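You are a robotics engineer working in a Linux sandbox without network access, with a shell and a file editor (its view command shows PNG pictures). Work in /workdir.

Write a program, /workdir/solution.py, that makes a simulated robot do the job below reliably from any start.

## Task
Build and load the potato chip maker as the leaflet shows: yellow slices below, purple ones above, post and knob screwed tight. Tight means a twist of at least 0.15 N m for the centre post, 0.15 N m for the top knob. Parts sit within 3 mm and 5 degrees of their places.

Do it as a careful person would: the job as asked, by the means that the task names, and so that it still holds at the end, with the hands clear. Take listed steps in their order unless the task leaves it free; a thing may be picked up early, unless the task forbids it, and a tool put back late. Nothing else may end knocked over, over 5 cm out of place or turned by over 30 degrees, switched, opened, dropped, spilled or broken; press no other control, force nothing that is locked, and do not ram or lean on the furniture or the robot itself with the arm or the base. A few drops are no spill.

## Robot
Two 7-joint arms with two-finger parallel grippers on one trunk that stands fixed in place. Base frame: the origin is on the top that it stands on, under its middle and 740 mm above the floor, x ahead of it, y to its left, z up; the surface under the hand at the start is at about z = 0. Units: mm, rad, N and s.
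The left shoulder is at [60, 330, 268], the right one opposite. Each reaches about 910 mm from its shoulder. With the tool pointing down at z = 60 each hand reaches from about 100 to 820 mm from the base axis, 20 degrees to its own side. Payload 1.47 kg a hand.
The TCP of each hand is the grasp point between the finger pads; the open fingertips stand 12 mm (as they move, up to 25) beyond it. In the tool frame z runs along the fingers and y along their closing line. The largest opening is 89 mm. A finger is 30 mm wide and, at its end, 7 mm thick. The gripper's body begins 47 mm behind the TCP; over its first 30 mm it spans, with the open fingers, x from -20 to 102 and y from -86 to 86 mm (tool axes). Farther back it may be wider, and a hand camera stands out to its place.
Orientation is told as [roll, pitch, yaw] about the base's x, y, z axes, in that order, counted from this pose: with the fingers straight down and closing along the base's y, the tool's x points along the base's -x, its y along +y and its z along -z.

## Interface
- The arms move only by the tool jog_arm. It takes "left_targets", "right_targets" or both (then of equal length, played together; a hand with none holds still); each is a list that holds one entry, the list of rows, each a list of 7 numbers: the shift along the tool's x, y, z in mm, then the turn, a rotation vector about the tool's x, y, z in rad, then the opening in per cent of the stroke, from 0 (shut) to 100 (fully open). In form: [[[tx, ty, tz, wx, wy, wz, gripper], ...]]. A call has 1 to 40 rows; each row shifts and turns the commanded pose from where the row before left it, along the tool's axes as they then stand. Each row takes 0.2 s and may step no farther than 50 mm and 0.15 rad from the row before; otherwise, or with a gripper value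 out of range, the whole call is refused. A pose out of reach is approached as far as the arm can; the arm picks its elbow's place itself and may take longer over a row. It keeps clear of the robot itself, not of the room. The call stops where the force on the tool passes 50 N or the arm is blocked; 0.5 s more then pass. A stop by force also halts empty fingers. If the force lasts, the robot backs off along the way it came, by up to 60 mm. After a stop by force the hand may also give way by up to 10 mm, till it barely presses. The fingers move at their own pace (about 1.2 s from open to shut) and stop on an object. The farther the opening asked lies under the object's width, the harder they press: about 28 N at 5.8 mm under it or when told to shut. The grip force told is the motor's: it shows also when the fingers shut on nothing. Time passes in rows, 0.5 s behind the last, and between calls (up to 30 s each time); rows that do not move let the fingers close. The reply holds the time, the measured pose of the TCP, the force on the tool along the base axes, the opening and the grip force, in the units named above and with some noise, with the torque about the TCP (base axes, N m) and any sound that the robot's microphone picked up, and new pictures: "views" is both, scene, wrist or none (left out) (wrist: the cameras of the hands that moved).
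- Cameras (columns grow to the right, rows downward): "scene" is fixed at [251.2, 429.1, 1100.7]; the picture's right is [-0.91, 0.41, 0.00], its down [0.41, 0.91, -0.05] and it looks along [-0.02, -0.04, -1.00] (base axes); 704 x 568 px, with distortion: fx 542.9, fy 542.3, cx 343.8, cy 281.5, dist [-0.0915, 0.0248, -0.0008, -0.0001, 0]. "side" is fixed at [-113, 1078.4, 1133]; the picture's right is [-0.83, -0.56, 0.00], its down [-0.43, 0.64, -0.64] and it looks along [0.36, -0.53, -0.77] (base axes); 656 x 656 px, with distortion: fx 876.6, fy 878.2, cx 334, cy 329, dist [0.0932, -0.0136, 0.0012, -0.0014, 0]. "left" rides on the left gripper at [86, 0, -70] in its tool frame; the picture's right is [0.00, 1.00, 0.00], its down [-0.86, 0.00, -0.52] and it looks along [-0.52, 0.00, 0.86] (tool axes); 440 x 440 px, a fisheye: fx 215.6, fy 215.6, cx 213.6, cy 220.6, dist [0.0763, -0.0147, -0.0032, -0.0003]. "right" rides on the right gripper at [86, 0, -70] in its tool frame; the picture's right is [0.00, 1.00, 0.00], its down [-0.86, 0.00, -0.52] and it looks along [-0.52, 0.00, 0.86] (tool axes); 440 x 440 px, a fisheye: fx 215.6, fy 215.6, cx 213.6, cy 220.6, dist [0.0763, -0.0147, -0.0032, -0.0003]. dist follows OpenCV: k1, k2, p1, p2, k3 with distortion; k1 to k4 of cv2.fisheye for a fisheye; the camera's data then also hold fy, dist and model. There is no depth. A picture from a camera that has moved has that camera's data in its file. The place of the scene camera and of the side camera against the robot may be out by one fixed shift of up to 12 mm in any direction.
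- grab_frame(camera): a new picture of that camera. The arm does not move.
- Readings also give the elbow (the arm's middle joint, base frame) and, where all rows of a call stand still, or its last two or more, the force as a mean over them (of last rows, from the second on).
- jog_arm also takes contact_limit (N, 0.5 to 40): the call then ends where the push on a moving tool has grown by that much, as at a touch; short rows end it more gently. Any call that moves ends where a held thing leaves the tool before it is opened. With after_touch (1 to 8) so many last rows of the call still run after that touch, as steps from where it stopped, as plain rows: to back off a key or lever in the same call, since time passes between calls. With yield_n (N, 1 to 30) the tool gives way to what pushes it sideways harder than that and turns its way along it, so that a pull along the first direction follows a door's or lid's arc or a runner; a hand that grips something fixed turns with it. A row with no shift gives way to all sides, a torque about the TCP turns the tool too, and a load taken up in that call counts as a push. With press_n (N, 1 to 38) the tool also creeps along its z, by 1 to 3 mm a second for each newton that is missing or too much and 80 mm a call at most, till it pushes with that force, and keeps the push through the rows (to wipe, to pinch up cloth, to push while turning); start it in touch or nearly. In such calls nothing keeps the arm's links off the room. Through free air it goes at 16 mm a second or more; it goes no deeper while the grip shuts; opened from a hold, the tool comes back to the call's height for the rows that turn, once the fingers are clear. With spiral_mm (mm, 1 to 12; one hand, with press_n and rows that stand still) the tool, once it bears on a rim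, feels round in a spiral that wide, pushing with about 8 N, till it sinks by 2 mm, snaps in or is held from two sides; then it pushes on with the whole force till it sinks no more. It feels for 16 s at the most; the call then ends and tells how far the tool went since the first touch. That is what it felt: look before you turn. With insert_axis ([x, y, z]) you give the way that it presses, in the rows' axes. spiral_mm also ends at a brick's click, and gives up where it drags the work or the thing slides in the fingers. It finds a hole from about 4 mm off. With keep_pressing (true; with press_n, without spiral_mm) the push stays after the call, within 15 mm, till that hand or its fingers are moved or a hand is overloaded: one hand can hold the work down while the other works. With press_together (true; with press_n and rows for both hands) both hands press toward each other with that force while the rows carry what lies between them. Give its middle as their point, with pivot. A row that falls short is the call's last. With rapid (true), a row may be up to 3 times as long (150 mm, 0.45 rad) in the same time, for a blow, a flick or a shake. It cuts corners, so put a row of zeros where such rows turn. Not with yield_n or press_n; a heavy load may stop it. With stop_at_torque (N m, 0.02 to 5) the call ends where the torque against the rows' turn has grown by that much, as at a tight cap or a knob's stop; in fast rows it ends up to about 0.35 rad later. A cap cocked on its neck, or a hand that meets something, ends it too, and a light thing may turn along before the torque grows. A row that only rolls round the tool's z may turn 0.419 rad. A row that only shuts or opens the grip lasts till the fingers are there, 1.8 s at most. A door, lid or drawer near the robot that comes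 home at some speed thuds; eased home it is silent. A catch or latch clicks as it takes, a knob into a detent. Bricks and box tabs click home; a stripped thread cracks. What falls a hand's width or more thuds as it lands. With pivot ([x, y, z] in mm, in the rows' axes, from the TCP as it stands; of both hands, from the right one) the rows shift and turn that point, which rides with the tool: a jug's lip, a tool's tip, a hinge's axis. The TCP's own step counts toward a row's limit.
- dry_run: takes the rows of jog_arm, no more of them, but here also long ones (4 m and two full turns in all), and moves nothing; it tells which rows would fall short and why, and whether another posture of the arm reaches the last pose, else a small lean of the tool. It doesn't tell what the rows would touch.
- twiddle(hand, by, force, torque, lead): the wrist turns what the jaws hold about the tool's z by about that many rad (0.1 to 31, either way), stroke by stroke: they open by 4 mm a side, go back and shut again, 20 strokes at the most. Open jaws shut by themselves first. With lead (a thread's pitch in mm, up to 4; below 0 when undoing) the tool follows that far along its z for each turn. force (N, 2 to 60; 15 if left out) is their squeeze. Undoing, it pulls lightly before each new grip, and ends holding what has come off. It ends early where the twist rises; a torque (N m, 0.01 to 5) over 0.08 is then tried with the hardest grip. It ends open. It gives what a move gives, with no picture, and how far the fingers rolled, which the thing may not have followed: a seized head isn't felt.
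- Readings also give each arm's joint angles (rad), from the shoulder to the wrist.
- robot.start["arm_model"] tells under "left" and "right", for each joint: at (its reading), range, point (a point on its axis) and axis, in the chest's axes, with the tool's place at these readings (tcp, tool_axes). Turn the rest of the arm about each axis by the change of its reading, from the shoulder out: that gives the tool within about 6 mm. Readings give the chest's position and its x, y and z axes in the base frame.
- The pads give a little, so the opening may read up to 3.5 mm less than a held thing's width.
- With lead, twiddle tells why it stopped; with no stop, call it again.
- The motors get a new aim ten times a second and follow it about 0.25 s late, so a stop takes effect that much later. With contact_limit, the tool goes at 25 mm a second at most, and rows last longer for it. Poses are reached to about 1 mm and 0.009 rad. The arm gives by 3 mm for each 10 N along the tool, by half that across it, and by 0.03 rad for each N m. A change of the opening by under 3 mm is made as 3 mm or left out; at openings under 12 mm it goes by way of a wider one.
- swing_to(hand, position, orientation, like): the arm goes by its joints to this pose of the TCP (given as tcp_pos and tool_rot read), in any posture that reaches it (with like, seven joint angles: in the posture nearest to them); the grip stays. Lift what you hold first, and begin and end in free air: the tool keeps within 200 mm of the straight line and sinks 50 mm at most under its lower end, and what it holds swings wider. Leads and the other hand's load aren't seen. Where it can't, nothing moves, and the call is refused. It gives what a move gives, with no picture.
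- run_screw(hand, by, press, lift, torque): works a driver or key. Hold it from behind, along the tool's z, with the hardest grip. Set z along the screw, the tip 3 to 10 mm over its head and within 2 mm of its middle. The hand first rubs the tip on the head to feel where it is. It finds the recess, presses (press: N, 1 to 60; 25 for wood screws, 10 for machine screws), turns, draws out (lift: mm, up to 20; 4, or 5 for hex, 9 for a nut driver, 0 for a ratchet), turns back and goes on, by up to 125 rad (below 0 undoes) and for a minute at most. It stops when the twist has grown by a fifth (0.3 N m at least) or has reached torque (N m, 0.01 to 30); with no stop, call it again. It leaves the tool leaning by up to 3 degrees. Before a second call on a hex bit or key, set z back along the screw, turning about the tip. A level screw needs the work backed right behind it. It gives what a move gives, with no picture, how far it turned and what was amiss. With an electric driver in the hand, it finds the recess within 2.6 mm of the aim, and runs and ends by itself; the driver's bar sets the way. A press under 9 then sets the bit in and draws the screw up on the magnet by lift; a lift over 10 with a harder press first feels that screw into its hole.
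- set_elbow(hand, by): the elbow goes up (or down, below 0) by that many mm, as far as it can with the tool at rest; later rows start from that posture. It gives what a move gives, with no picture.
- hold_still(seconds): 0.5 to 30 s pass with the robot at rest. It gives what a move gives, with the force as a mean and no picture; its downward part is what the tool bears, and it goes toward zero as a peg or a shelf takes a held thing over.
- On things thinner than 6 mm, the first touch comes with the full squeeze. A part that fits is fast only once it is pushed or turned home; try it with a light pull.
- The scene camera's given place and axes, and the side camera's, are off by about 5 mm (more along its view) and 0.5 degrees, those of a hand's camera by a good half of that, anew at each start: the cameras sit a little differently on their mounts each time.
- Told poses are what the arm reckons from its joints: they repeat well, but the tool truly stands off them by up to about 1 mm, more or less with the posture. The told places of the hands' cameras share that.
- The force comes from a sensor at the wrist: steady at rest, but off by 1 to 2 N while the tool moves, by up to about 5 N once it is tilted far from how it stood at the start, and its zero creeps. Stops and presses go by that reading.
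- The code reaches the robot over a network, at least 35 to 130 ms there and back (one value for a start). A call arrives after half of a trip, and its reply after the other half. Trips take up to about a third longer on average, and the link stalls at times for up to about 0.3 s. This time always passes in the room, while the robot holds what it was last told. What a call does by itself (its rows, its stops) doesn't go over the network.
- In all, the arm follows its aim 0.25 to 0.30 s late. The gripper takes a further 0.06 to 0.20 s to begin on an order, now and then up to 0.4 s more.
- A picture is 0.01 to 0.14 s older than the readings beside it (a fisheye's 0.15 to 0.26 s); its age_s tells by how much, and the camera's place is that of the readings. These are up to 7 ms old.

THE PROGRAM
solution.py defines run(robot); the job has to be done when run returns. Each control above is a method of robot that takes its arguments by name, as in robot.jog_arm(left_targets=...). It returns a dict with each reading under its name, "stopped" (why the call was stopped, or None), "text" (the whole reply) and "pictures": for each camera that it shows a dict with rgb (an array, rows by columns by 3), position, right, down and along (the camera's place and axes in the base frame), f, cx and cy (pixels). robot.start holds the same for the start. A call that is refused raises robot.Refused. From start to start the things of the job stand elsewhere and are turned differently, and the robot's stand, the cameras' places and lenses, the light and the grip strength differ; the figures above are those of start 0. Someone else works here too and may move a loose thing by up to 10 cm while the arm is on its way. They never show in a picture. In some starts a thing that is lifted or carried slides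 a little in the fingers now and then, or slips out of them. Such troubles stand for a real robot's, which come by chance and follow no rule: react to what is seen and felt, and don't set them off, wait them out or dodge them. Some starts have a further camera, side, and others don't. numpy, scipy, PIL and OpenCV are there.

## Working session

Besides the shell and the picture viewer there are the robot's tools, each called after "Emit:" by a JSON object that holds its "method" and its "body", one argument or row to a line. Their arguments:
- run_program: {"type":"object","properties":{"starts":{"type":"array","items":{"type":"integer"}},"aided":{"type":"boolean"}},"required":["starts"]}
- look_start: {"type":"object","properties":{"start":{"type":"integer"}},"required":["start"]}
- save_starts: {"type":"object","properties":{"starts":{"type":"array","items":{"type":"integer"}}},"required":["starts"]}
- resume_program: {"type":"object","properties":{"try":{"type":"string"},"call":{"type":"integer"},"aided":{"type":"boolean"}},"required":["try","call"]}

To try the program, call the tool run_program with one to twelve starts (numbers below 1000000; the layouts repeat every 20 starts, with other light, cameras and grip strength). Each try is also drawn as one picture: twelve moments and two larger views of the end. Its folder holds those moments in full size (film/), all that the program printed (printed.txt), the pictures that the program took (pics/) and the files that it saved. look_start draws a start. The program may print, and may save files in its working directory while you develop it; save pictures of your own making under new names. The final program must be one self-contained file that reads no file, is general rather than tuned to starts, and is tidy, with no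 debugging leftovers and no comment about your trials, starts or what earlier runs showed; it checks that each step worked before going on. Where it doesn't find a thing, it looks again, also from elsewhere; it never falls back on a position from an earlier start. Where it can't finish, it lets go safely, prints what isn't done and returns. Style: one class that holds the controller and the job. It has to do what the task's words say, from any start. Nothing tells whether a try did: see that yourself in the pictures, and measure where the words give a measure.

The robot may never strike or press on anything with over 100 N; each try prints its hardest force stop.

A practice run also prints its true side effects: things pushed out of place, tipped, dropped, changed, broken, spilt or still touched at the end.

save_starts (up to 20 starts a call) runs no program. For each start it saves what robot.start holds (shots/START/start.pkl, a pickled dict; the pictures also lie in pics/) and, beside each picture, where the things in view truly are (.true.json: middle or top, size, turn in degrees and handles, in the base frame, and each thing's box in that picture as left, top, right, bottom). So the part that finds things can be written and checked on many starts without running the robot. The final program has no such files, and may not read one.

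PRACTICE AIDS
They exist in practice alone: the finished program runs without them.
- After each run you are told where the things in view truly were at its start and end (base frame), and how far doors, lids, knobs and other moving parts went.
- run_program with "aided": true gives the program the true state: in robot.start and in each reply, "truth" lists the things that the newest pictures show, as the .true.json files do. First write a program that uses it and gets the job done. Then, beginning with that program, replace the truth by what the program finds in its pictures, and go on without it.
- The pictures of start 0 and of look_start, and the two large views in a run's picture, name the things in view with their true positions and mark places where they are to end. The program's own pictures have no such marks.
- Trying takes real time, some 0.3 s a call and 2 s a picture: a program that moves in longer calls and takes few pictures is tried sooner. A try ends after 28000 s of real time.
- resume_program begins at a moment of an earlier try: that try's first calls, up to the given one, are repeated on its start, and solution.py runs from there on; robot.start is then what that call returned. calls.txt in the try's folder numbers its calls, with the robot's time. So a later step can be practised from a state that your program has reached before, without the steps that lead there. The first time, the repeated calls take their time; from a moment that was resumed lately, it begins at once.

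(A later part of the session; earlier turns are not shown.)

```bash
cd /workdir && sed -n 1,620p solution.py
```

```text
"""Builds and loads the potato chip maker in the order of its leaflet.

Ring onto the dish's stud, six yellow slices, centre post, second ring, knob, six
purple slices. Things are located by fitting their outlines to the hand cameras'
pictures, and each camera is calibrated on the fingers that it sees. A pose is a
pair (position, rotation matrix) in the base frame. Units: mm, rad, N and N m.
"""
import itertools
from collections import Counter, namedtuple
from contextlib import suppress
from functools import partial
from types import SimpleNamespace

import cv2
import numpy as np
from scipy.spatial.transform import Rotation

# The parts. Heights count from a part's foot; a slice's pose is that of its middle.
DISH_R, DISH_RIM, DISH_FLOOR = 95.0, 19.7, 10.0
STUD_R, STUD_H = 4.0, 31.0
RING_R, PLATE_H, HUB_R, HUB_H, BORE_R = 76.0, 3.0, 15.0, 18.0, 4.5
SLOT_AT, SLOT_H, DRAIN_AT, DRAIN_R = 50.0, 16.0, 55.0, 3.8
POST_R, POST_H, KNOB_R, KNOB_H = 13.3, 58.0, 13.8, 27.0
SLICE_R, SLICE_T = 22.0, 3.0
RACK_HALF, RACK_H, RACK_SLICE_Z = (78.7, 133.0), 18.5, 28.0
COLOURS = ("yellow", "purple")
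SIXTH = np.pi / 3

# The robot.
HANDS = ("left", "right")
OTHER = {"left": "right", "right": "left"}
SHOULDER = {"left": np.array([60.0, 330.0, 268.0]), "right": np.array([60.0, -330.0, 268.0])}
STROKE, FINGER_HALF = 88.8, 15.0
PADS = np.array([0.0, 0.0, 15.0])
CAMERA = np.array([100.0, 0.0, -70.0])
PALM = [(x, y, -60) for x in (-20, 40, 102) for y in (-86, 0, 86)]
UP = np.array([0.0, 0.0, 1.0])
DOWN = np.diag([-1.0, 1.0, -1.0])
ROLL = np.eye(6)[5]


def name_of(kind):
    return kind + " slice" * (kind in COLOURS)


# ---------------------------------------------------------------- geometry

def wrap(angle, period=2 * np.pi):
    return (angle + period / 2) % period - period / 2


def heading(angle):
    return np.stack([np.cos(angle), np.sin(angle), np.zeros_like(angle)], -1)


def bearing(vector):
    return float(np.arctan2(vector[1], vector[0]))


def flat(vector):
    """The level length of a vector."""
    return float(np.hypot(vector[0], vector[1]))


def unit(vector):
    return vector / np.linalg.norm(vector, axis=-1, keepdims=True)


def at_height(point, z):
    return np.array([point[0], point[1], z], float)


def turned(rotvec):
    return Rotation.from_rotvec(rotvec).as_matrix()


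def turn_between(first, second):
    """The rotation vector, in the first one's axes, that leads to the second."""
    return Rotation.from_matrix(first.T @ second).as_rotvec()


def slant(axis):
    """The angle between a direction and the vertical."""
    return float(np.arctan2(flat(axis), axis[2]))


def compose(first, second):
    return first[0] + first[1] @ second[0], first[1] @ second[1]


def invert(pose):
    return -pose[1].T @ pose[0], pose[1].T


def apply(pose, points):
    return pose[0] + np.asarray(points, float) @ pose[1].T


def raised(pose, by):
    return pose[0] + by * UP, pose[1]


def backed(pose, by):
    """A tool pose drawn back along its fingers."""
    return pose[0] - by * pose[1][:, 2], pose[1]


def upright(point, yaw=0.0):
    return np.asarray(point, float), turned(yaw * UP)


def spun(pose, by):
    """A pose turned about its own z."""
    return pose[0], pose[1] @ turned(by * UP)


def tool_axes(yaw, lean=0.0):
    """Fingers down with the camera looking along yaw; lean raises the camera's side."""
    return Rotation.from_euler("ZY", [yaw, lean]).as_matrix() @ DOWN


def closing_along(across, lean=0.0):
    """Fingers as nearly down as goes when they close along a direction, then leant."""
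    ahead = unit(np.cross(UP, across))
    return np.array([ahead, across, np.cross(ahead, across)]).T @ turned([0, lean, 0])


def righted(tool):
    """A tool pose with its fingers turned down to 45 degrees, if they are nearly level."""
    back = -tool[1][:, 2]
    if slant(back) < 1.1:
        return tool
    return tool[0], turned((slant(back) - np.pi / 4) * unit(np.cross(back, UP))) @ tool[1]


def tip_length(width):
    """How far the fingertips stand beyond the TCP at this opening."""
    return float(np.sqrt(54.7 ** 2 - (35 - (STROKE - width) / 2) ** 2) - 29.4)


def joint_angles(model, chest, poses):
    """An arm's elbow-up joint angles for tool poses; NaN for those out of its reach."""
    at, axes, points = (np.array(model[key], float) for key in ("at", "axis", "point"))
    targets, rotations = (np.array(column) for column in zip(*poses))
    out = targets - chest - points[0]
    azimuth = np.arctan2(out[:, 1], out[:, 0])
    roll = wrap(np.arctan2(rotations[:, 1, 0], rotations[:, 0, 0]) - azimuth)
    angles = np.tile([0, 0, 0, 2.2, 0, 0.9, 0], (len(poses), 1))
    angles[:, 0], angles[:, 6] = azimuth * axes[0, 2], -roll * axes[0, 2]
    for _ in range(40):
        frame, origin, lines = np.tile(np.eye(3), (len(poses), 1, 1)), np.tile(chest, (len(poses), 1)), []
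        for joint in range(7):
            axis, point = frame @ axes[joint], frame @ points[joint] + origin
            frame = turned(axis * (angles[:, [joint]] - at[joint])) @ frame
            origin = point - frame @ points[joint]
            lines.append((axis * (joint != 2), point))
        tcp = frame @ np.array(model["tcp"]) + origin
        turns = Rotation.from_matrix(rotations @ np.array(model["tool_axes"]) @ frame.swapaxes(1, 2)).as_rotvec()
        miss = np.hstack([(targets - tcp) / 200, turns])
        slopes = np.stack([np.hstack([np.cross(axis, tcp - point) / 200, axis]) for axis, point in lines], 1)
        steps = np.linalg.solve(slopes @ slopes.swapaxes(1, 2) + 0.003 * np.eye(7), slopes @ miss[..., None])[..., 0]
        angles += steps / np.maximum(1, np.abs(steps).max(1, keepdims=True) / 0.25)
    return np.where(np.abs(miss).max(1, keepdims=True) < 0.005, angles, np.nan)


# ---------------------------------------------------------------- cameras

def told_pose(picture):
    axes = np.array([picture["right"], picture["down"], picture["along"]], float).T
    return np.array(picture["position"], float), Rotation.from_matrix(axes).as_matrix()


def make_view(picture, pose):
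    """A picture with its camera's pose and, per pixel, how much of each tint it has."""
    rgb = cv2.GaussianBlur(np.asarray(picture["rgb"], np.float32), (0, 0), 0.7)
    r, g, b = np.moveaxis(rgb, 2, 0)
    total = r + g + b + 30
    tints = {"blue": np.minimum((b - r) / total, 0.08),
             "teal": (g - r - np.maximum(b - g, 0)) / total,
             "purple": (np.minimum(r, b) - g) / total,
             "yellow": (np.minimum(r, g) - b) / total,
             "dark": -0.2 * np.log(total)}
    green = (2 * g - r - b) / total  # wood is yellowish too, but less green than a slice
    tints["lemon"] = np.minimum(tints["yellow"], 1.4 * (green - np.median(green[total > total.mean()])))
    view = SimpleNamespace(
        rgb=rgb, tints=tints, pose=pose, fisheye=picture.get("model") == "fisheye",
        focal=np.array([picture["f"], picture.get("fy", picture["f"])], float),
        centre=np.array([picture["cx"], picture["cy"]], float),
        dist=np.append(picture.get("dist", []), np.zeros(5))[:5],
        free=np.zeros(total.shape, np.uint8))
    view.free[3:-3, 3:-3] = 1
    if view.fisheye:
        rows, columns = np.indices(total.shape)
        view.free[np.hypot(columns - view.centre[0], rows - view.centre[1]) > 1.14 * view.focal[0]] = 0
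    return view


def project(view, points):
    local = (np.asarray(points, float) - view.pose[0]) @ view.pose[1]
    k = view.dist
    if view.fisheye:
        radius = np.hypot(local[..., 0], local[..., 1]) + 1e-9
        angle = np.arctan2(radius, local[..., 2])
        square = np.minimum(angle, 1.5) ** 2
        scale = angle * (1 + square * (k[0] + square * (k[1] + square * (k[2] + square * k[3])))) / radius
    else:
        depth = np.maximum(local[..., 2], 1.0)
        square = np.minimum((local[..., 0] ** 2 + local[..., 1] ** 2) / depth ** 2, 1.5)
        scale = (1 + square * (k[0] + square * (k[1] + square * k[4]))) / depth
    return local[..., :2] * scale[..., None] * view.focal + view.centre


def sample(image, pixels):
    """The image's values at a table of pixel positions; zero outside it."""
    pixels = np.ascontiguousarray(pixels, np.float32)
    return cv2.remap(image, pixels, None, cv2.INTER_LINEAR)


def in_sight(view, points):
    return sample(view.free, project(view, points)[None])[0] > 0


def tinted(view, tint):
    """How surely each pixel has a tint, from 0 to 1."""
    return np.clip(view.tints[tint] / 0.05 - 0.5, 0, 1) * view.free


def paint(view, mask, points, value):
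    """Fills the picture of a convex body into a mask."""
    pixels = np.clip(project(view, points), -2000, 2000)
    hull = cv2.convexHull(np.round(pixels * 8).astype(np.int32))
    cv2.fillConvexPoly(mask, hull, value, shift=3)


def hide_hand(view, tool, width):
    """Marks the pixels that the camera's own gripper covers."""
    inner, tip = width / 2, tip_length(width) - 1
    finger = [(x, inner + y, z) for x in (-16, 16) for y in (-0.7, 8.5) for z in (tip, -50)]
    knuckle = [(x, inner + y, z) for x in (-13, 13) for y in (0, 16) for z in (tip - 14, -50)]
    links = [(x, y, z) for x in (-19, 19)
             for y, z in ((inner, tip - 36), (inner + 20, tip - 34), (inner + 62, -45), (max(inner - 12, 0), -55))]
    for side in (1, -1):
        for body in (finger, knuckle, links):
            paint(view, view.free, apply(tool, np.array(body) * [1, side, 1]), 0)
    for y in range(-90, 90, 15):
        paint(view, view.free, apply(tool, [(38, y + dy, z) for dy in (0, 15) for z in (-50, -80)]), 0)


def level_map(view, centre, half, step):
    """A level grid of points round a centre, and where the picture shows them."""
    ticks = np.arange(-half, half + step / 2, step)
    points = centre + np.stack([*np.meshgrid(ticks, ticks), np.zeros((len(ticks),) * 2)], -1)
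    return points, project(view, points)


# ---------------------------------------------------------------- outlines
# An outline is a list of curves (points, tangents, tint) in the thing's own frame, as
# seen from an eye. The inside lies left of the tangent and has more of the tint.

def circle(centre, radius, count):
    angles = np.arange(count) * 2 * np.pi / count
    return np.asarray(centre, float) + radius * heading(angles), heading(angles + np.pi / 2)


def line(start, end, count):
    along = np.subtract(end, start) / np.linalg.norm(np.subtract(end, start))
    return np.linspace(start, end, count), np.tile(along, (count, 1))


def cylinder(radius, low, high):
    return np.vstack([circle([0, 0, z], radius, 48)[0] for z in (low, high)])


def sheet(half_x, half_y, z):
    """Points all over a level rectangle."""
    ticks = [np.linspace(-half, half, int(half / 1.5)) for half in (half_x, half_y)]
    return np.array([(x, y, z) for x, y in itertools.product(*ticks)])


def swollen(body, by):
    return np.vstack([body + by * step for step in (*np.eye(3), *-np.eye(3))])


def silhouette(body, eye, spacing=1.5):
    """The rim of a convex body, given by its corners."""
    ahead = body.mean(0) - eye
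    across = np.cross(ahead, np.eye(3)[np.argmin(np.abs(ahead))])
    basis = np.array([across, np.cross(across, ahead), ahead])
    local = (body - eye) @ (basis / np.linalg.norm(basis, axis=1, keepdims=True)).T
    order = cv2.convexHull((1000 * local[:, :2] / local[:, 2:]).astype(np.float32), returnPoints=False)[:, 0]
    corners = body[np.append(order, order[0])]
    sides = np.diff(corners, axis=0)
    lengths = np.linalg.norm(sides, axis=1)
    ends = np.cumsum(lengths)
    marks = np.arange(spacing / 2, ends[-1], spacing)
    index = np.searchsorted(ends, marks)
    tangents = sides[index] / lengths[index, None]
    return corners[index + 1] - tangents * (ends[index] - marks)[:, None], tangents


def facing(curve, eye):
    """For a level curve: how far its outer side faces the eye, from -1 to 1."""
    sight = eye - curve[0]
    return (np.cross(curve[1], UP) * sight).sum(1) / np.linalg.norm(sight, axis=1)


def part_of(curve, keep, tint=None):
    return curve[0][keep], curve[1][keep], tint


RACK_BODY = np.array([[x * RACK_HALF[0], y * RACK_HALF[1], z]
                      for z in (0, RACK_H) for x, y in ((1, 1), (-1, 1), (-1, -1), (1, -1))])
RACK_SLOTS = [upright([x, 44.0 * (k - 2.5), RACK_SLICE_Z]) for x in (-40, 40) for k in range(6)]
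RING_SLOTS = [upright(SLOT_AT * heading(k * SIXTH) + (PLATE_H + SLICE_R) * UP, k * SIXTH) for k in range(6)]


def placed(outline, pose):
    """The outline of a thing that has a pose within another's frame."""
    return lambda eye: [(apply(pose, points), tangents @ pose[1].T, tint)
                        for points, tangents, tint in outline(apply(invert(pose), eye))]


def finger_outline(_eye):
    inner = STROKE / 2
    edges = [line([15, inner + 3, 10], [15, inner + 6, 10], 6),
             line([15, inner + 7.45, 8], [15, inner + 7.45, -2], 10),
             line([-10, inner, 10.25], [10, inner, 10.25], 14),
             line([-14.4, inner, -18], [-14.4, inner, 5], 14)]
    mirror = np.array([1, -1, 1])
    return [(p, -t, "dark") for p, t in edges] + [(p * mirror, t * mirror, "dark") for p, t in edges]


def dish_outline(eye, covers=()):
    """The dish's rim, without what ring-wide things hide at the heights in covers."""
    rim = circle([0, 0, DISH_RIM], DISH_R + 0.15, 160)
    keep = np.ones(160, bool)
    for z in covers:
        crossing = rim[0] + (eye - rim[0]) * (z - DISH_RIM) / (eye[2] - DISH_RIM)
        keep &= np.hypot(crossing[:, 0], crossing[:, 1]) > RING_R + 3
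    return [part_of(rim, keep, "blue")]


def slit_outline(eye, top):
    """The dark mouth of an empty slot, if the eye looks into it."""
    sides = (1, -1) if abs(eye[1]) < 0.45 * (eye[2] - top) else ()
    return [(*line([17 * side, 1.9 * side, top], [-17 * side, 1.9 * side, top], 12), "dark") for side in sides]


def spokes_outline(eye, filled=(), colour=None):
    """What shows how a ring is turned: its drain holes, its empty slots and its slices."""
    curves = []
    for k, slot in enumerate(RING_SLOTS):
        drain = circle(DRAIN_AT * heading((k + 0.5) * SIXTH) + PLATE_H * UP, DRAIN_R, 14)
        curves.append(part_of(drain, facing(drain, eye) > -0.15))
        curves += placed(slotted_outline(colour) if k in filled else partial(slit_outline, top=-12.5), slot)(eye)
    return curves


def ring_outline(eye, filled=(), colour=None, hub=True):
    rim = circle([0, 0, PLATE_H], RING_R, 150)
    curves = [part_of(rim, facing(rim, eye) < 0.15),
              part_of((rim[0] - PLATE_H * UP, rim[1]), facing(rim, eye) >= 0.15)]
    return curves + [(*circle([0, 0, HUB_H], HUB_R, 40), None)] * hub + spokes_outline(eye, filled, colour)


def rack_outline(eye, stock=()):
    """The rack's rim and, where its stock is known, its slices and empty slots."""
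    curves = [(*silhouette(RACK_BODY, eye, 5.0), "blue")]
    for k, slot in enumerate(RACK_SLOTS if stock else []):
        curves += placed(slotted_outline(stock[k]) if k in stock else partial(slit_outline, top=-10.0), slot)(eye)
    return curves


SLICE_BODY = cylinder(SLICE_R, -SLICE_T / 2, SLICE_T / 2)[:, [0, 2, 1]]
SOLIDS = {"post": ("teal", [cylinder(POST_R, 0.4, POST_H - 0.4), cylinder(STUD_R, POST_H, POST_H + STUD_H - 1.5)]),
          "knob": ("teal", [cylinder(KNOB_R, 0.4, KNOB_H - 0.4)]),
          "yellow": ("lemon", [SLICE_BODY]),
          "purple": ("purple", [SLICE_BODY])}


def solid_outline(kind):
    tint, bodies = SOLIDS[kind]

    def outline(eye):
        rims = [silhouette(body, eye) for body in bodies]
        sights = [(points - eye) / np.linalg.norm(points - eye, axis=1, keepdims=True) for points, _ in rims]
        keeps = [np.abs((sight * tangents).sum(1)) < 0.96 for sight, (_, tangents) in zip(sights, rims)]
        for sight, keep in zip(sights[1:], keeps[1:]):
            keep &= (sight @ np.cross(sights[0], rims[0][1]).T).max(1) > 0.004
        return [part_of(rim, keep, tint) for rim, keep in zip(rims, keeps)]

    return outline


def slotted_outline(colour):
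    """The part of a slice that stands out of its slot."""
    def outline(eye):
        rim = silhouette(SLICE_BODY, eye, 2.5)
        return [part_of(rim, rim[0][:, 2] > -6, colour)]

    return outline


# ---------------------------------------------------------------- fitting

def nearest_edges(view, pixels, normals, tint, reach):
    """How far along each normal the likeliest edge lies, and whether there is one."""
    steps = np.arange(-reach - 2, reach + 2.1, 0.5)
    probes = pixels[:, None] + steps[None, :, None] * normals[:, None]
    colours = sample(view.rgb, probes)
    slope = np.linalg.norm(colours[:, 4:-2] - colours[:, 2:-4], axis=2)
    worth = np.sqrt(slope / (colours[:, 3:-3].sum(2) + 60))
    if tint:
        amount = sample(view.tints[tint], probes)
        drop = amount[:, :-6] - amount[:, 6:]
        worth *= np.clip(drop / np.maximum(0.8 * drop.max(1, keepdims=True), 0.06), 0, 1)
    worth *= sample(view.free, probes)[:, 3:-3]
    before, here, after = slope[:, :-2], slope[:, 1:-1], slope[:, 2:]
    worth = worth[:, 1:-1] * (here >= before) * (here > after)
    steps = steps[4:-4]
    best = np.arange(len(pixels)), np.argmax(worth * np.exp(-0.5 * (steps / reach) ** 2), 1)
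    bend = np.minimum(before[best] - 2 * here[best] + after[best], -1e-6)
    return steps[best[1]] + 0.25 * (before[best] - after[best]) / bend, worth[best] > 0.1


def match_edges(view, outline, pose, reach):
    """The outline's points in sight, each with its normal and the edge found for it."""
    matches, total = [], 0
    for points, tangents, tint in outline(apply(invert(pose), view.pose[0])):
        total += len(points)
        if len(points) == 0 or not (seen := in_sight(view, apply(pose, points))).any():
            continue
        pixels = project(view, apply(pose, points[seen]))
        along = project(view, apply(pose, points[seen] + 0.01 * tangents[seen])) - pixels
        normals = along[:, ::-1] * [-1, 1] / (np.linalg.norm(along, axis=1, keepdims=True) + 1e-12)
        offsets, found = nearest_edges(view, pixels, normals, tint, reach)
        matches.append((points[seen], normals, pixels + (offsets * found)[:, None] * normals, found))
    return [np.concatenate(column) for column in zip(*matches)], total


def fit(views, outline, pose, spread, reaches=(6, 4, 2.5, 2)):
    """Moves a pose until its outline lies on the pictures' edges.

    spread is how unsure the pose is, along and about its own axes. The result holds
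    the pose, the share of the outline in sight, and the share of that which matches.
    """
    spread = np.asarray(spread, float)
    change = np.zeros(6)

    def moved(by):
        return compose(pose, (by[:3] * spread[:3], turned(by[3:] * spread[3:])))

    def misses(by):
        return np.concatenate([((project(view, apply(moved(by), points)) - edges) * normals).sum(1)
                               for view, points, normals, edges, _ in matches])

    for reach in reaches:
        results = [match_edges(view, outline, moved(change), reach) for view in views]
        matches = [(view, *match) for view, (match, _) in zip(views, results) if match]
        if not matches:
            return SimpleNamespace(pose=pose, seen=0.0, match=0.0)
        found = np.concatenate([match[-1] for match in matches])
        miss = misses(change)
        slopes = np.stack([(misses(change + nudge) - miss) / 1e-3 for nudge in 1e-3 * np.eye(6)], 1)
        for softness in (1.0, 0.5, 0.3, 0.25):
            weighted = slopes.T * found / (1 + (miss / (softness * reach)) ** 2)
            change = change - np.linalg.solve(weighted @ slopes + 2 * np.eye(6), weighted @ miss + 2 * change)
            miss = misses(change)
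    return SimpleNamespace(pose=moved(change), seen=len(found) / sum(total for _, total in results),
                           match=float(np.mean(found & (np.abs(miss) < 1.0))))


def fit_fingers(view, tool):
    """Where the open fingers truly stand in a hand camera's picture."""
    points, tangents = (np.vstack(column) for column in list(zip(*finger_outline(None)))[:2])
    along = project(view, apply(tool, points + 0.01 * tangents)) - project(view, apply(tool, points))
    normals = along[:, ::-1] * [-1, 1] / np.linalg.norm(along, axis=1, keepdims=True)
    shifts = np.mgrid[-9:10, -9:10, -20:21:2].reshape(3, -1).T @ view.pose[1].T
    pixels = project(view, apply(tool, points) + shifts[:, None])
    contrast = sample(view.tints["dark"], pixels - 2 * normals) - sample(view.tints["dark"], pixels + 2 * normals)
    shift = shifts[np.argmax(np.minimum(contrast, 0.15).sum(1))]
    return fit([view], finger_outline, (tool[0] + shift, tool[1]), [5, 5, 5, 0.008, 0.008, 0.008], (3, 2, 2))


def best(fits):
    return max(fits, key=lambda one: one.match)


def best_first(fits, seen, match):
    """The good enough fits in the order of their merit, one for each place."""
    fits = sorted((one for one in fits if one.seen > seen and one.match > match),
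                  key=lambda one: -one.match - 0.1 * one.seen)
    return [one for k, one in enumerate(fits) if all(flat(one.pose[0] - other.pose[0]) > 25 for other in fits[:k])]


def peaks(score, points, count, apart):
    """The points with the highest scores that lie some cells apart."""
    score, found = score.copy(), []
    for _ in range(count):
        row, column = np.unravel_index(np.argmax(score), score.shape)
        found.append(points[row, column])
        cv2.circle(score, (int(column), int(row)), apart, -1e9, -1)
    return found


def circle_votes(view, image, centre, half, step, radius, soft):
    """How well a level circle fits the image's edges at each place round a centre."""
    points, pixels = level_map(view, centre, half + RING_R + 20, step)
    top = cv2.GaussianBlur(sample(image, pixels), (0, 0), 0.9)
    slope = cv2.Sobel(top, -1, 1, 0) + 1j * cv2.Sobel(top, -1, 0, 1)
    slope *= cv2.erode(sample(view.free, pixels), np.ones((5, 5)))
    field = slope ** 2 / (np.abs(slope) ** 2 + soft ** 2)
    size = int(radius / step) + 3
    y, x = np.mgrid[-size:size + 1, -size:size + 1]
    kernel = np.exp(-0.5 * ((np.hypot(x, y) - radius / step) / 0.8) ** 2 + 2j * np.arctan2(y, x))
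    kernel /= np.abs(kernel).sum()
    votes = sum(cv2.filter2D(part(field).astype(np.float32), -1, part(kernel).astype(np.float32),
                             borderType=cv2.BORDER_CONSTANT) for part in (np.real, np.imag))
    return np.where(np.abs(points - centre).max(2) <= half, votes, -1).astype(np.float32), points


def find_dish(view, outline, near, half):
    votes, points = circle_votes(view, view.tints["blue"], at_height(near, DISH_RIM), half, 3.0, DISH_R, 0.15)
    fits = [fit([view], outline, upright(at_height(point, 0)), [9, 9, 1, 0, 0, 0], (8, 4, 2.5, 2))
            for point in peaks(votes, points, 3, 4)]
    return best_first(fits, 0.25, 0.5)


def slot_bearing(view, foot):
    """The direction of a level ring's slots, from the edges that run outward."""
    angles = np.radians(np.arange(360.0))
    pixels = project(view, foot + (SLOT_H - 3) * UP + np.arange(32, 69, 2.0)[:, None, None] * heading(angles))
    dark = sample(view.tints["dark"], pixels)
    free = cv2.erode(sample(view.free, pixels), np.ones((1, 5)))
    edges = np.minimum(np.abs(np.roll(dark, 1, 1) - np.roll(dark, -1, 1)), 0.04) * free
    profile = edges.reshape(-1, 60).sum(0) / (free.reshape(-1, 60).sum(0) + 1e-6)
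    return float(np.angle((profile * np.exp(6j * angles[:60])).sum()) / 6)


def find_rings(views, near, half, tilt=0.0):
    """The rings with their foot about as high as near, level within about tilt; the best match first."""
    votes = 0
    for radius, height, weight in ((RING_R, PLATE_H - 1, 1.0), (HUB_R, HUB_H, 0.6), (BORE_R, HUB_H, 0.3)):
        more, points = circle_votes(views[0], views[0].tints["dark"], near + height * UP, half, 2.0, radius, 0.04)
        votes = votes + weight * more
    rings, spread = [], [4, 4, 1 + 40 * tilt, tilt, tilt, 0.06]
    for point in peaks(votes, points, 6, 3):
        foot = at_height(point, near[2])
        yaw = slot_bearing(views[0], foot)
        reaches = (10, 8, 6, 4, 3, 2) if tilt else (4, 3, 2, 2)
        rings.append(best(fit(views, ring_outline, upright(foot, yaw + off), spread, reaches)
                          for off in (-0.06, 0, 0.06)))
    return best_first(rings, 0.4, 0.66)


def fit_ring(view, pose, spread, hub=True, **slices):
    """Fits a ring that is about at a pose, however it has turned on its axis."""
    whole, spokes = partial(ring_outline, hub=hub, **slices), partial(spokes_outline, **slices)
    pose = fit([view], whole, pose, spread, (8, 5, 3, 2)).pose
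    turns = [fit([view], spokes, spun(pose, turn), [0, 0, 0, 0, 0, 0.05], (3, 2))
             for turn in wrap(np.arange(15) * SIXTH / 15, SIXTH)]
    if best(turns).match > turns[0].match + 0.12:
        pose = best(turns).pose
    return fit([view], whole, pose, spread, (3, 2, 2))


def find_standing(view, kind, near, half):
    """The post or the knob, standing with its foot about as high as near."""
    radius, height = (POST_R, POST_H) if kind == "post" else (KNOB_R, KNOB_H)
    teal, score = tinted(view, "teal"), 0
    for z in np.linspace(0, height, 4):
        points, pixels = level_map(view, near + z * UP, half, 2.0)
        score = score + cv2.GaussianBlur(sample(teal, pixels), (0, 0), radius / 4) / 4
    if score.max() < 0.4:
        return []
    fits = [fit([view], solid_outline(kind), upright(at_height(point, near[2])), [6, 6, 0.3, 0, 0, 0], (8, 4, 2.5, 2))
            for point in peaks(score, points, 3, 30)]
    return best_first(fits, 0.5, 0.8)


def overlap(view, mask, body):
    """The area that a body's picture shares with a mask, and the area of both together close by."""
    inside = np.zeros_like(view.free)
    paint(view, inside, body, 1)
    inside *= view.free
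    return np.array([(inside * mask).sum(), (np.maximum(inside, mask) * cv2.dilate(inside, np.ones((11, 11)))).sum()])


def find_fallen(views, kind, near, half):
    """A slice, post or knob in any pose, from views of it from several sides."""
    tint, bodies = SOLIDS[kind]
    masks = [tinted(view, tint) for view in views]
    blobs = [np.sqrt(cv2.GaussianBlur(mask, (0, 0), 6)) for mask in masks]
    scores, levels = [], []
    for z in range(2, 135, 4):
        maps = [level_map(view, at_height(near, z), half, 3.0) for view in views]
        scores.append(np.mean([sample(blob, pixels) for blob, (_, pixels) in zip(blobs, maps)], 0))
        levels.append(maps[0][0])
    points = np.take_along_axis(np.array(levels), np.argmax(scores, 0)[None, ..., None], 0)[0]
    if kind in ("post", "knob"):
        spread, attitudes = [6, 6, 6, 0.2, 0.2, 0], [(0, 0)] + [(yaw, 90) for yaw in range(0, 360, 15)]
    else:
        spread = [6, 6, 6, 0.3, 0, 0.3]
        attitudes = [(0, 90)] + [(yaw, tip) for tip in (62, 35, 10) for yaw in range(tip, 360 + tip, 45)]
    outline, fits = solid_outline(kind), []
    for point in peaks(np.max(scores, 0), points, 5, 8):
        starts = [(point - axes @ bodies[0].mean(0), axes)
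                  for axes in Rotation.from_euler("ZX", attitudes, degrees=True).as_matrix()]
        rough = best(fit(views, outline, start, spread, (8, 5, 3)) for start in starts)
        one = fit(views, outline, rough.pose, spread, (4, 3, 2))
        shared, joint = sum(overlap(view, mask, apply(one.pose, bodies[0])) for view, mask in zip(views, masks))
        one.match = (one.match + 2 * shared / (joint + 1)) / 3
        one.pose = right_way_round(views, kind, one.pose)
        fits.append(one)
    return best_first(fits, 0.3, 0.43)


def bore_shown(view, foot):
    """Above zero if an end of the knob shows a bore, below zero if it is plain, zero if it is hidden."""
    if unit(apply(invert(foot), view.pose[0]))[2] > -0.2 or not in_sight(view, [foot[0]])[0]:
```

```bash
cd /workdir && for s in 981 1003 1011 1005; do echo "== $s"; grep -n -i "cover\|pinch\|refus" runs/134_start$s/log.txt | head -40; done; cat dev/meas.py
```

```text
== 981
178:[460 754.1] STEP check_covered
179:[464 758.5] covered 36 left -0.04 1.19
180:[468 763.4] covered 96 left 0.98 6.52
181:[474 771.9] covered 96 left -1.16 -0.19
182:[478 777.9] covered -84 left 0.86 0.3
183:[482 782.7] covered -24 left 0.83 3.56
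184:[491 800.8] covered -144 right 0.2 -2.18
== 1003
167:[417 704.4] STEP check_covered
168:[421 708.8] covered 31 left -2.6 1.4
169:[425 713.2] covered 91 left -4.13 4.74
170:[434 724.1] covered 91 left -5.29 1.86
171:[438 729.8] covered -89 left -2.45 4.14
172:[442 734.3] covered -29 left -1.4 2.8
== 1011
157:[458 764.5] STEP check_covered
158:[462 771.0] covered 116 right -0.52 1.9
159:[466 776.0] covered 176 right -0.51 -0.08
160:[470 783.5] covered -64 right 0.09 0.64
161:[474 788.3] covered -4 right -1.92 -5.68
162:[483 799.7] covered -4 right -2.59 -8.91
163:[496 814.4] covered -4 right -0.51 2.54
164:[505 830.6] covered 56 left 0.05 0.22
165:[509 836.7] covered -124 left 0.61 -1.32
== 1005
159:[423 704.4] STEP check_covered
160:[425] REFUSED swing_to it found no way there; nothing moved
162:[425 705.8] STEP check_covered
163:[428 710.3] covered -128 right 0.99 -0.78
164:[432 719.2] covered -68 right 1.44 -0.83
165:[436 724.2] covered -8 right 0.23 -0.42
166:[445 737.6] covered 52 left -1.38 1.75
import numpy as np,sys
w=lambda a,p:(a+p/2)%p-p/2
for line in sys.stdin:
    if not line.strip(): continue
    s,*parts=line.split('|'); out=[]; yaws=[]
    for part in parts:
        v=np.array(part.split(),float); ring=v[:3]; sl=v[3:].reshape(-1,2); yaws.append(ring[2])
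        a=np.radians(ring[2]+60*np.arange(6)); u=np.c_[np.cos(a),np.sin(a)]; d=sl[:,None]-(ring[:2]+50*u)
        k=np.linalg.norm(d,axis=2).argmin(1); o=d[np.arange(6),k]; t=u[k,0]*o[:,1]-u[k,1]*o[:,0]
        out.append(f"slots {len(set(k))} off {np.linalg.norm(o,axis=1).max():.1f} tang "+' '.join(f'{x:+.1f}' for x in t))
    print(s,' | '.join(out),'| skew',w(yaws[1]-yaws[0],60))
```

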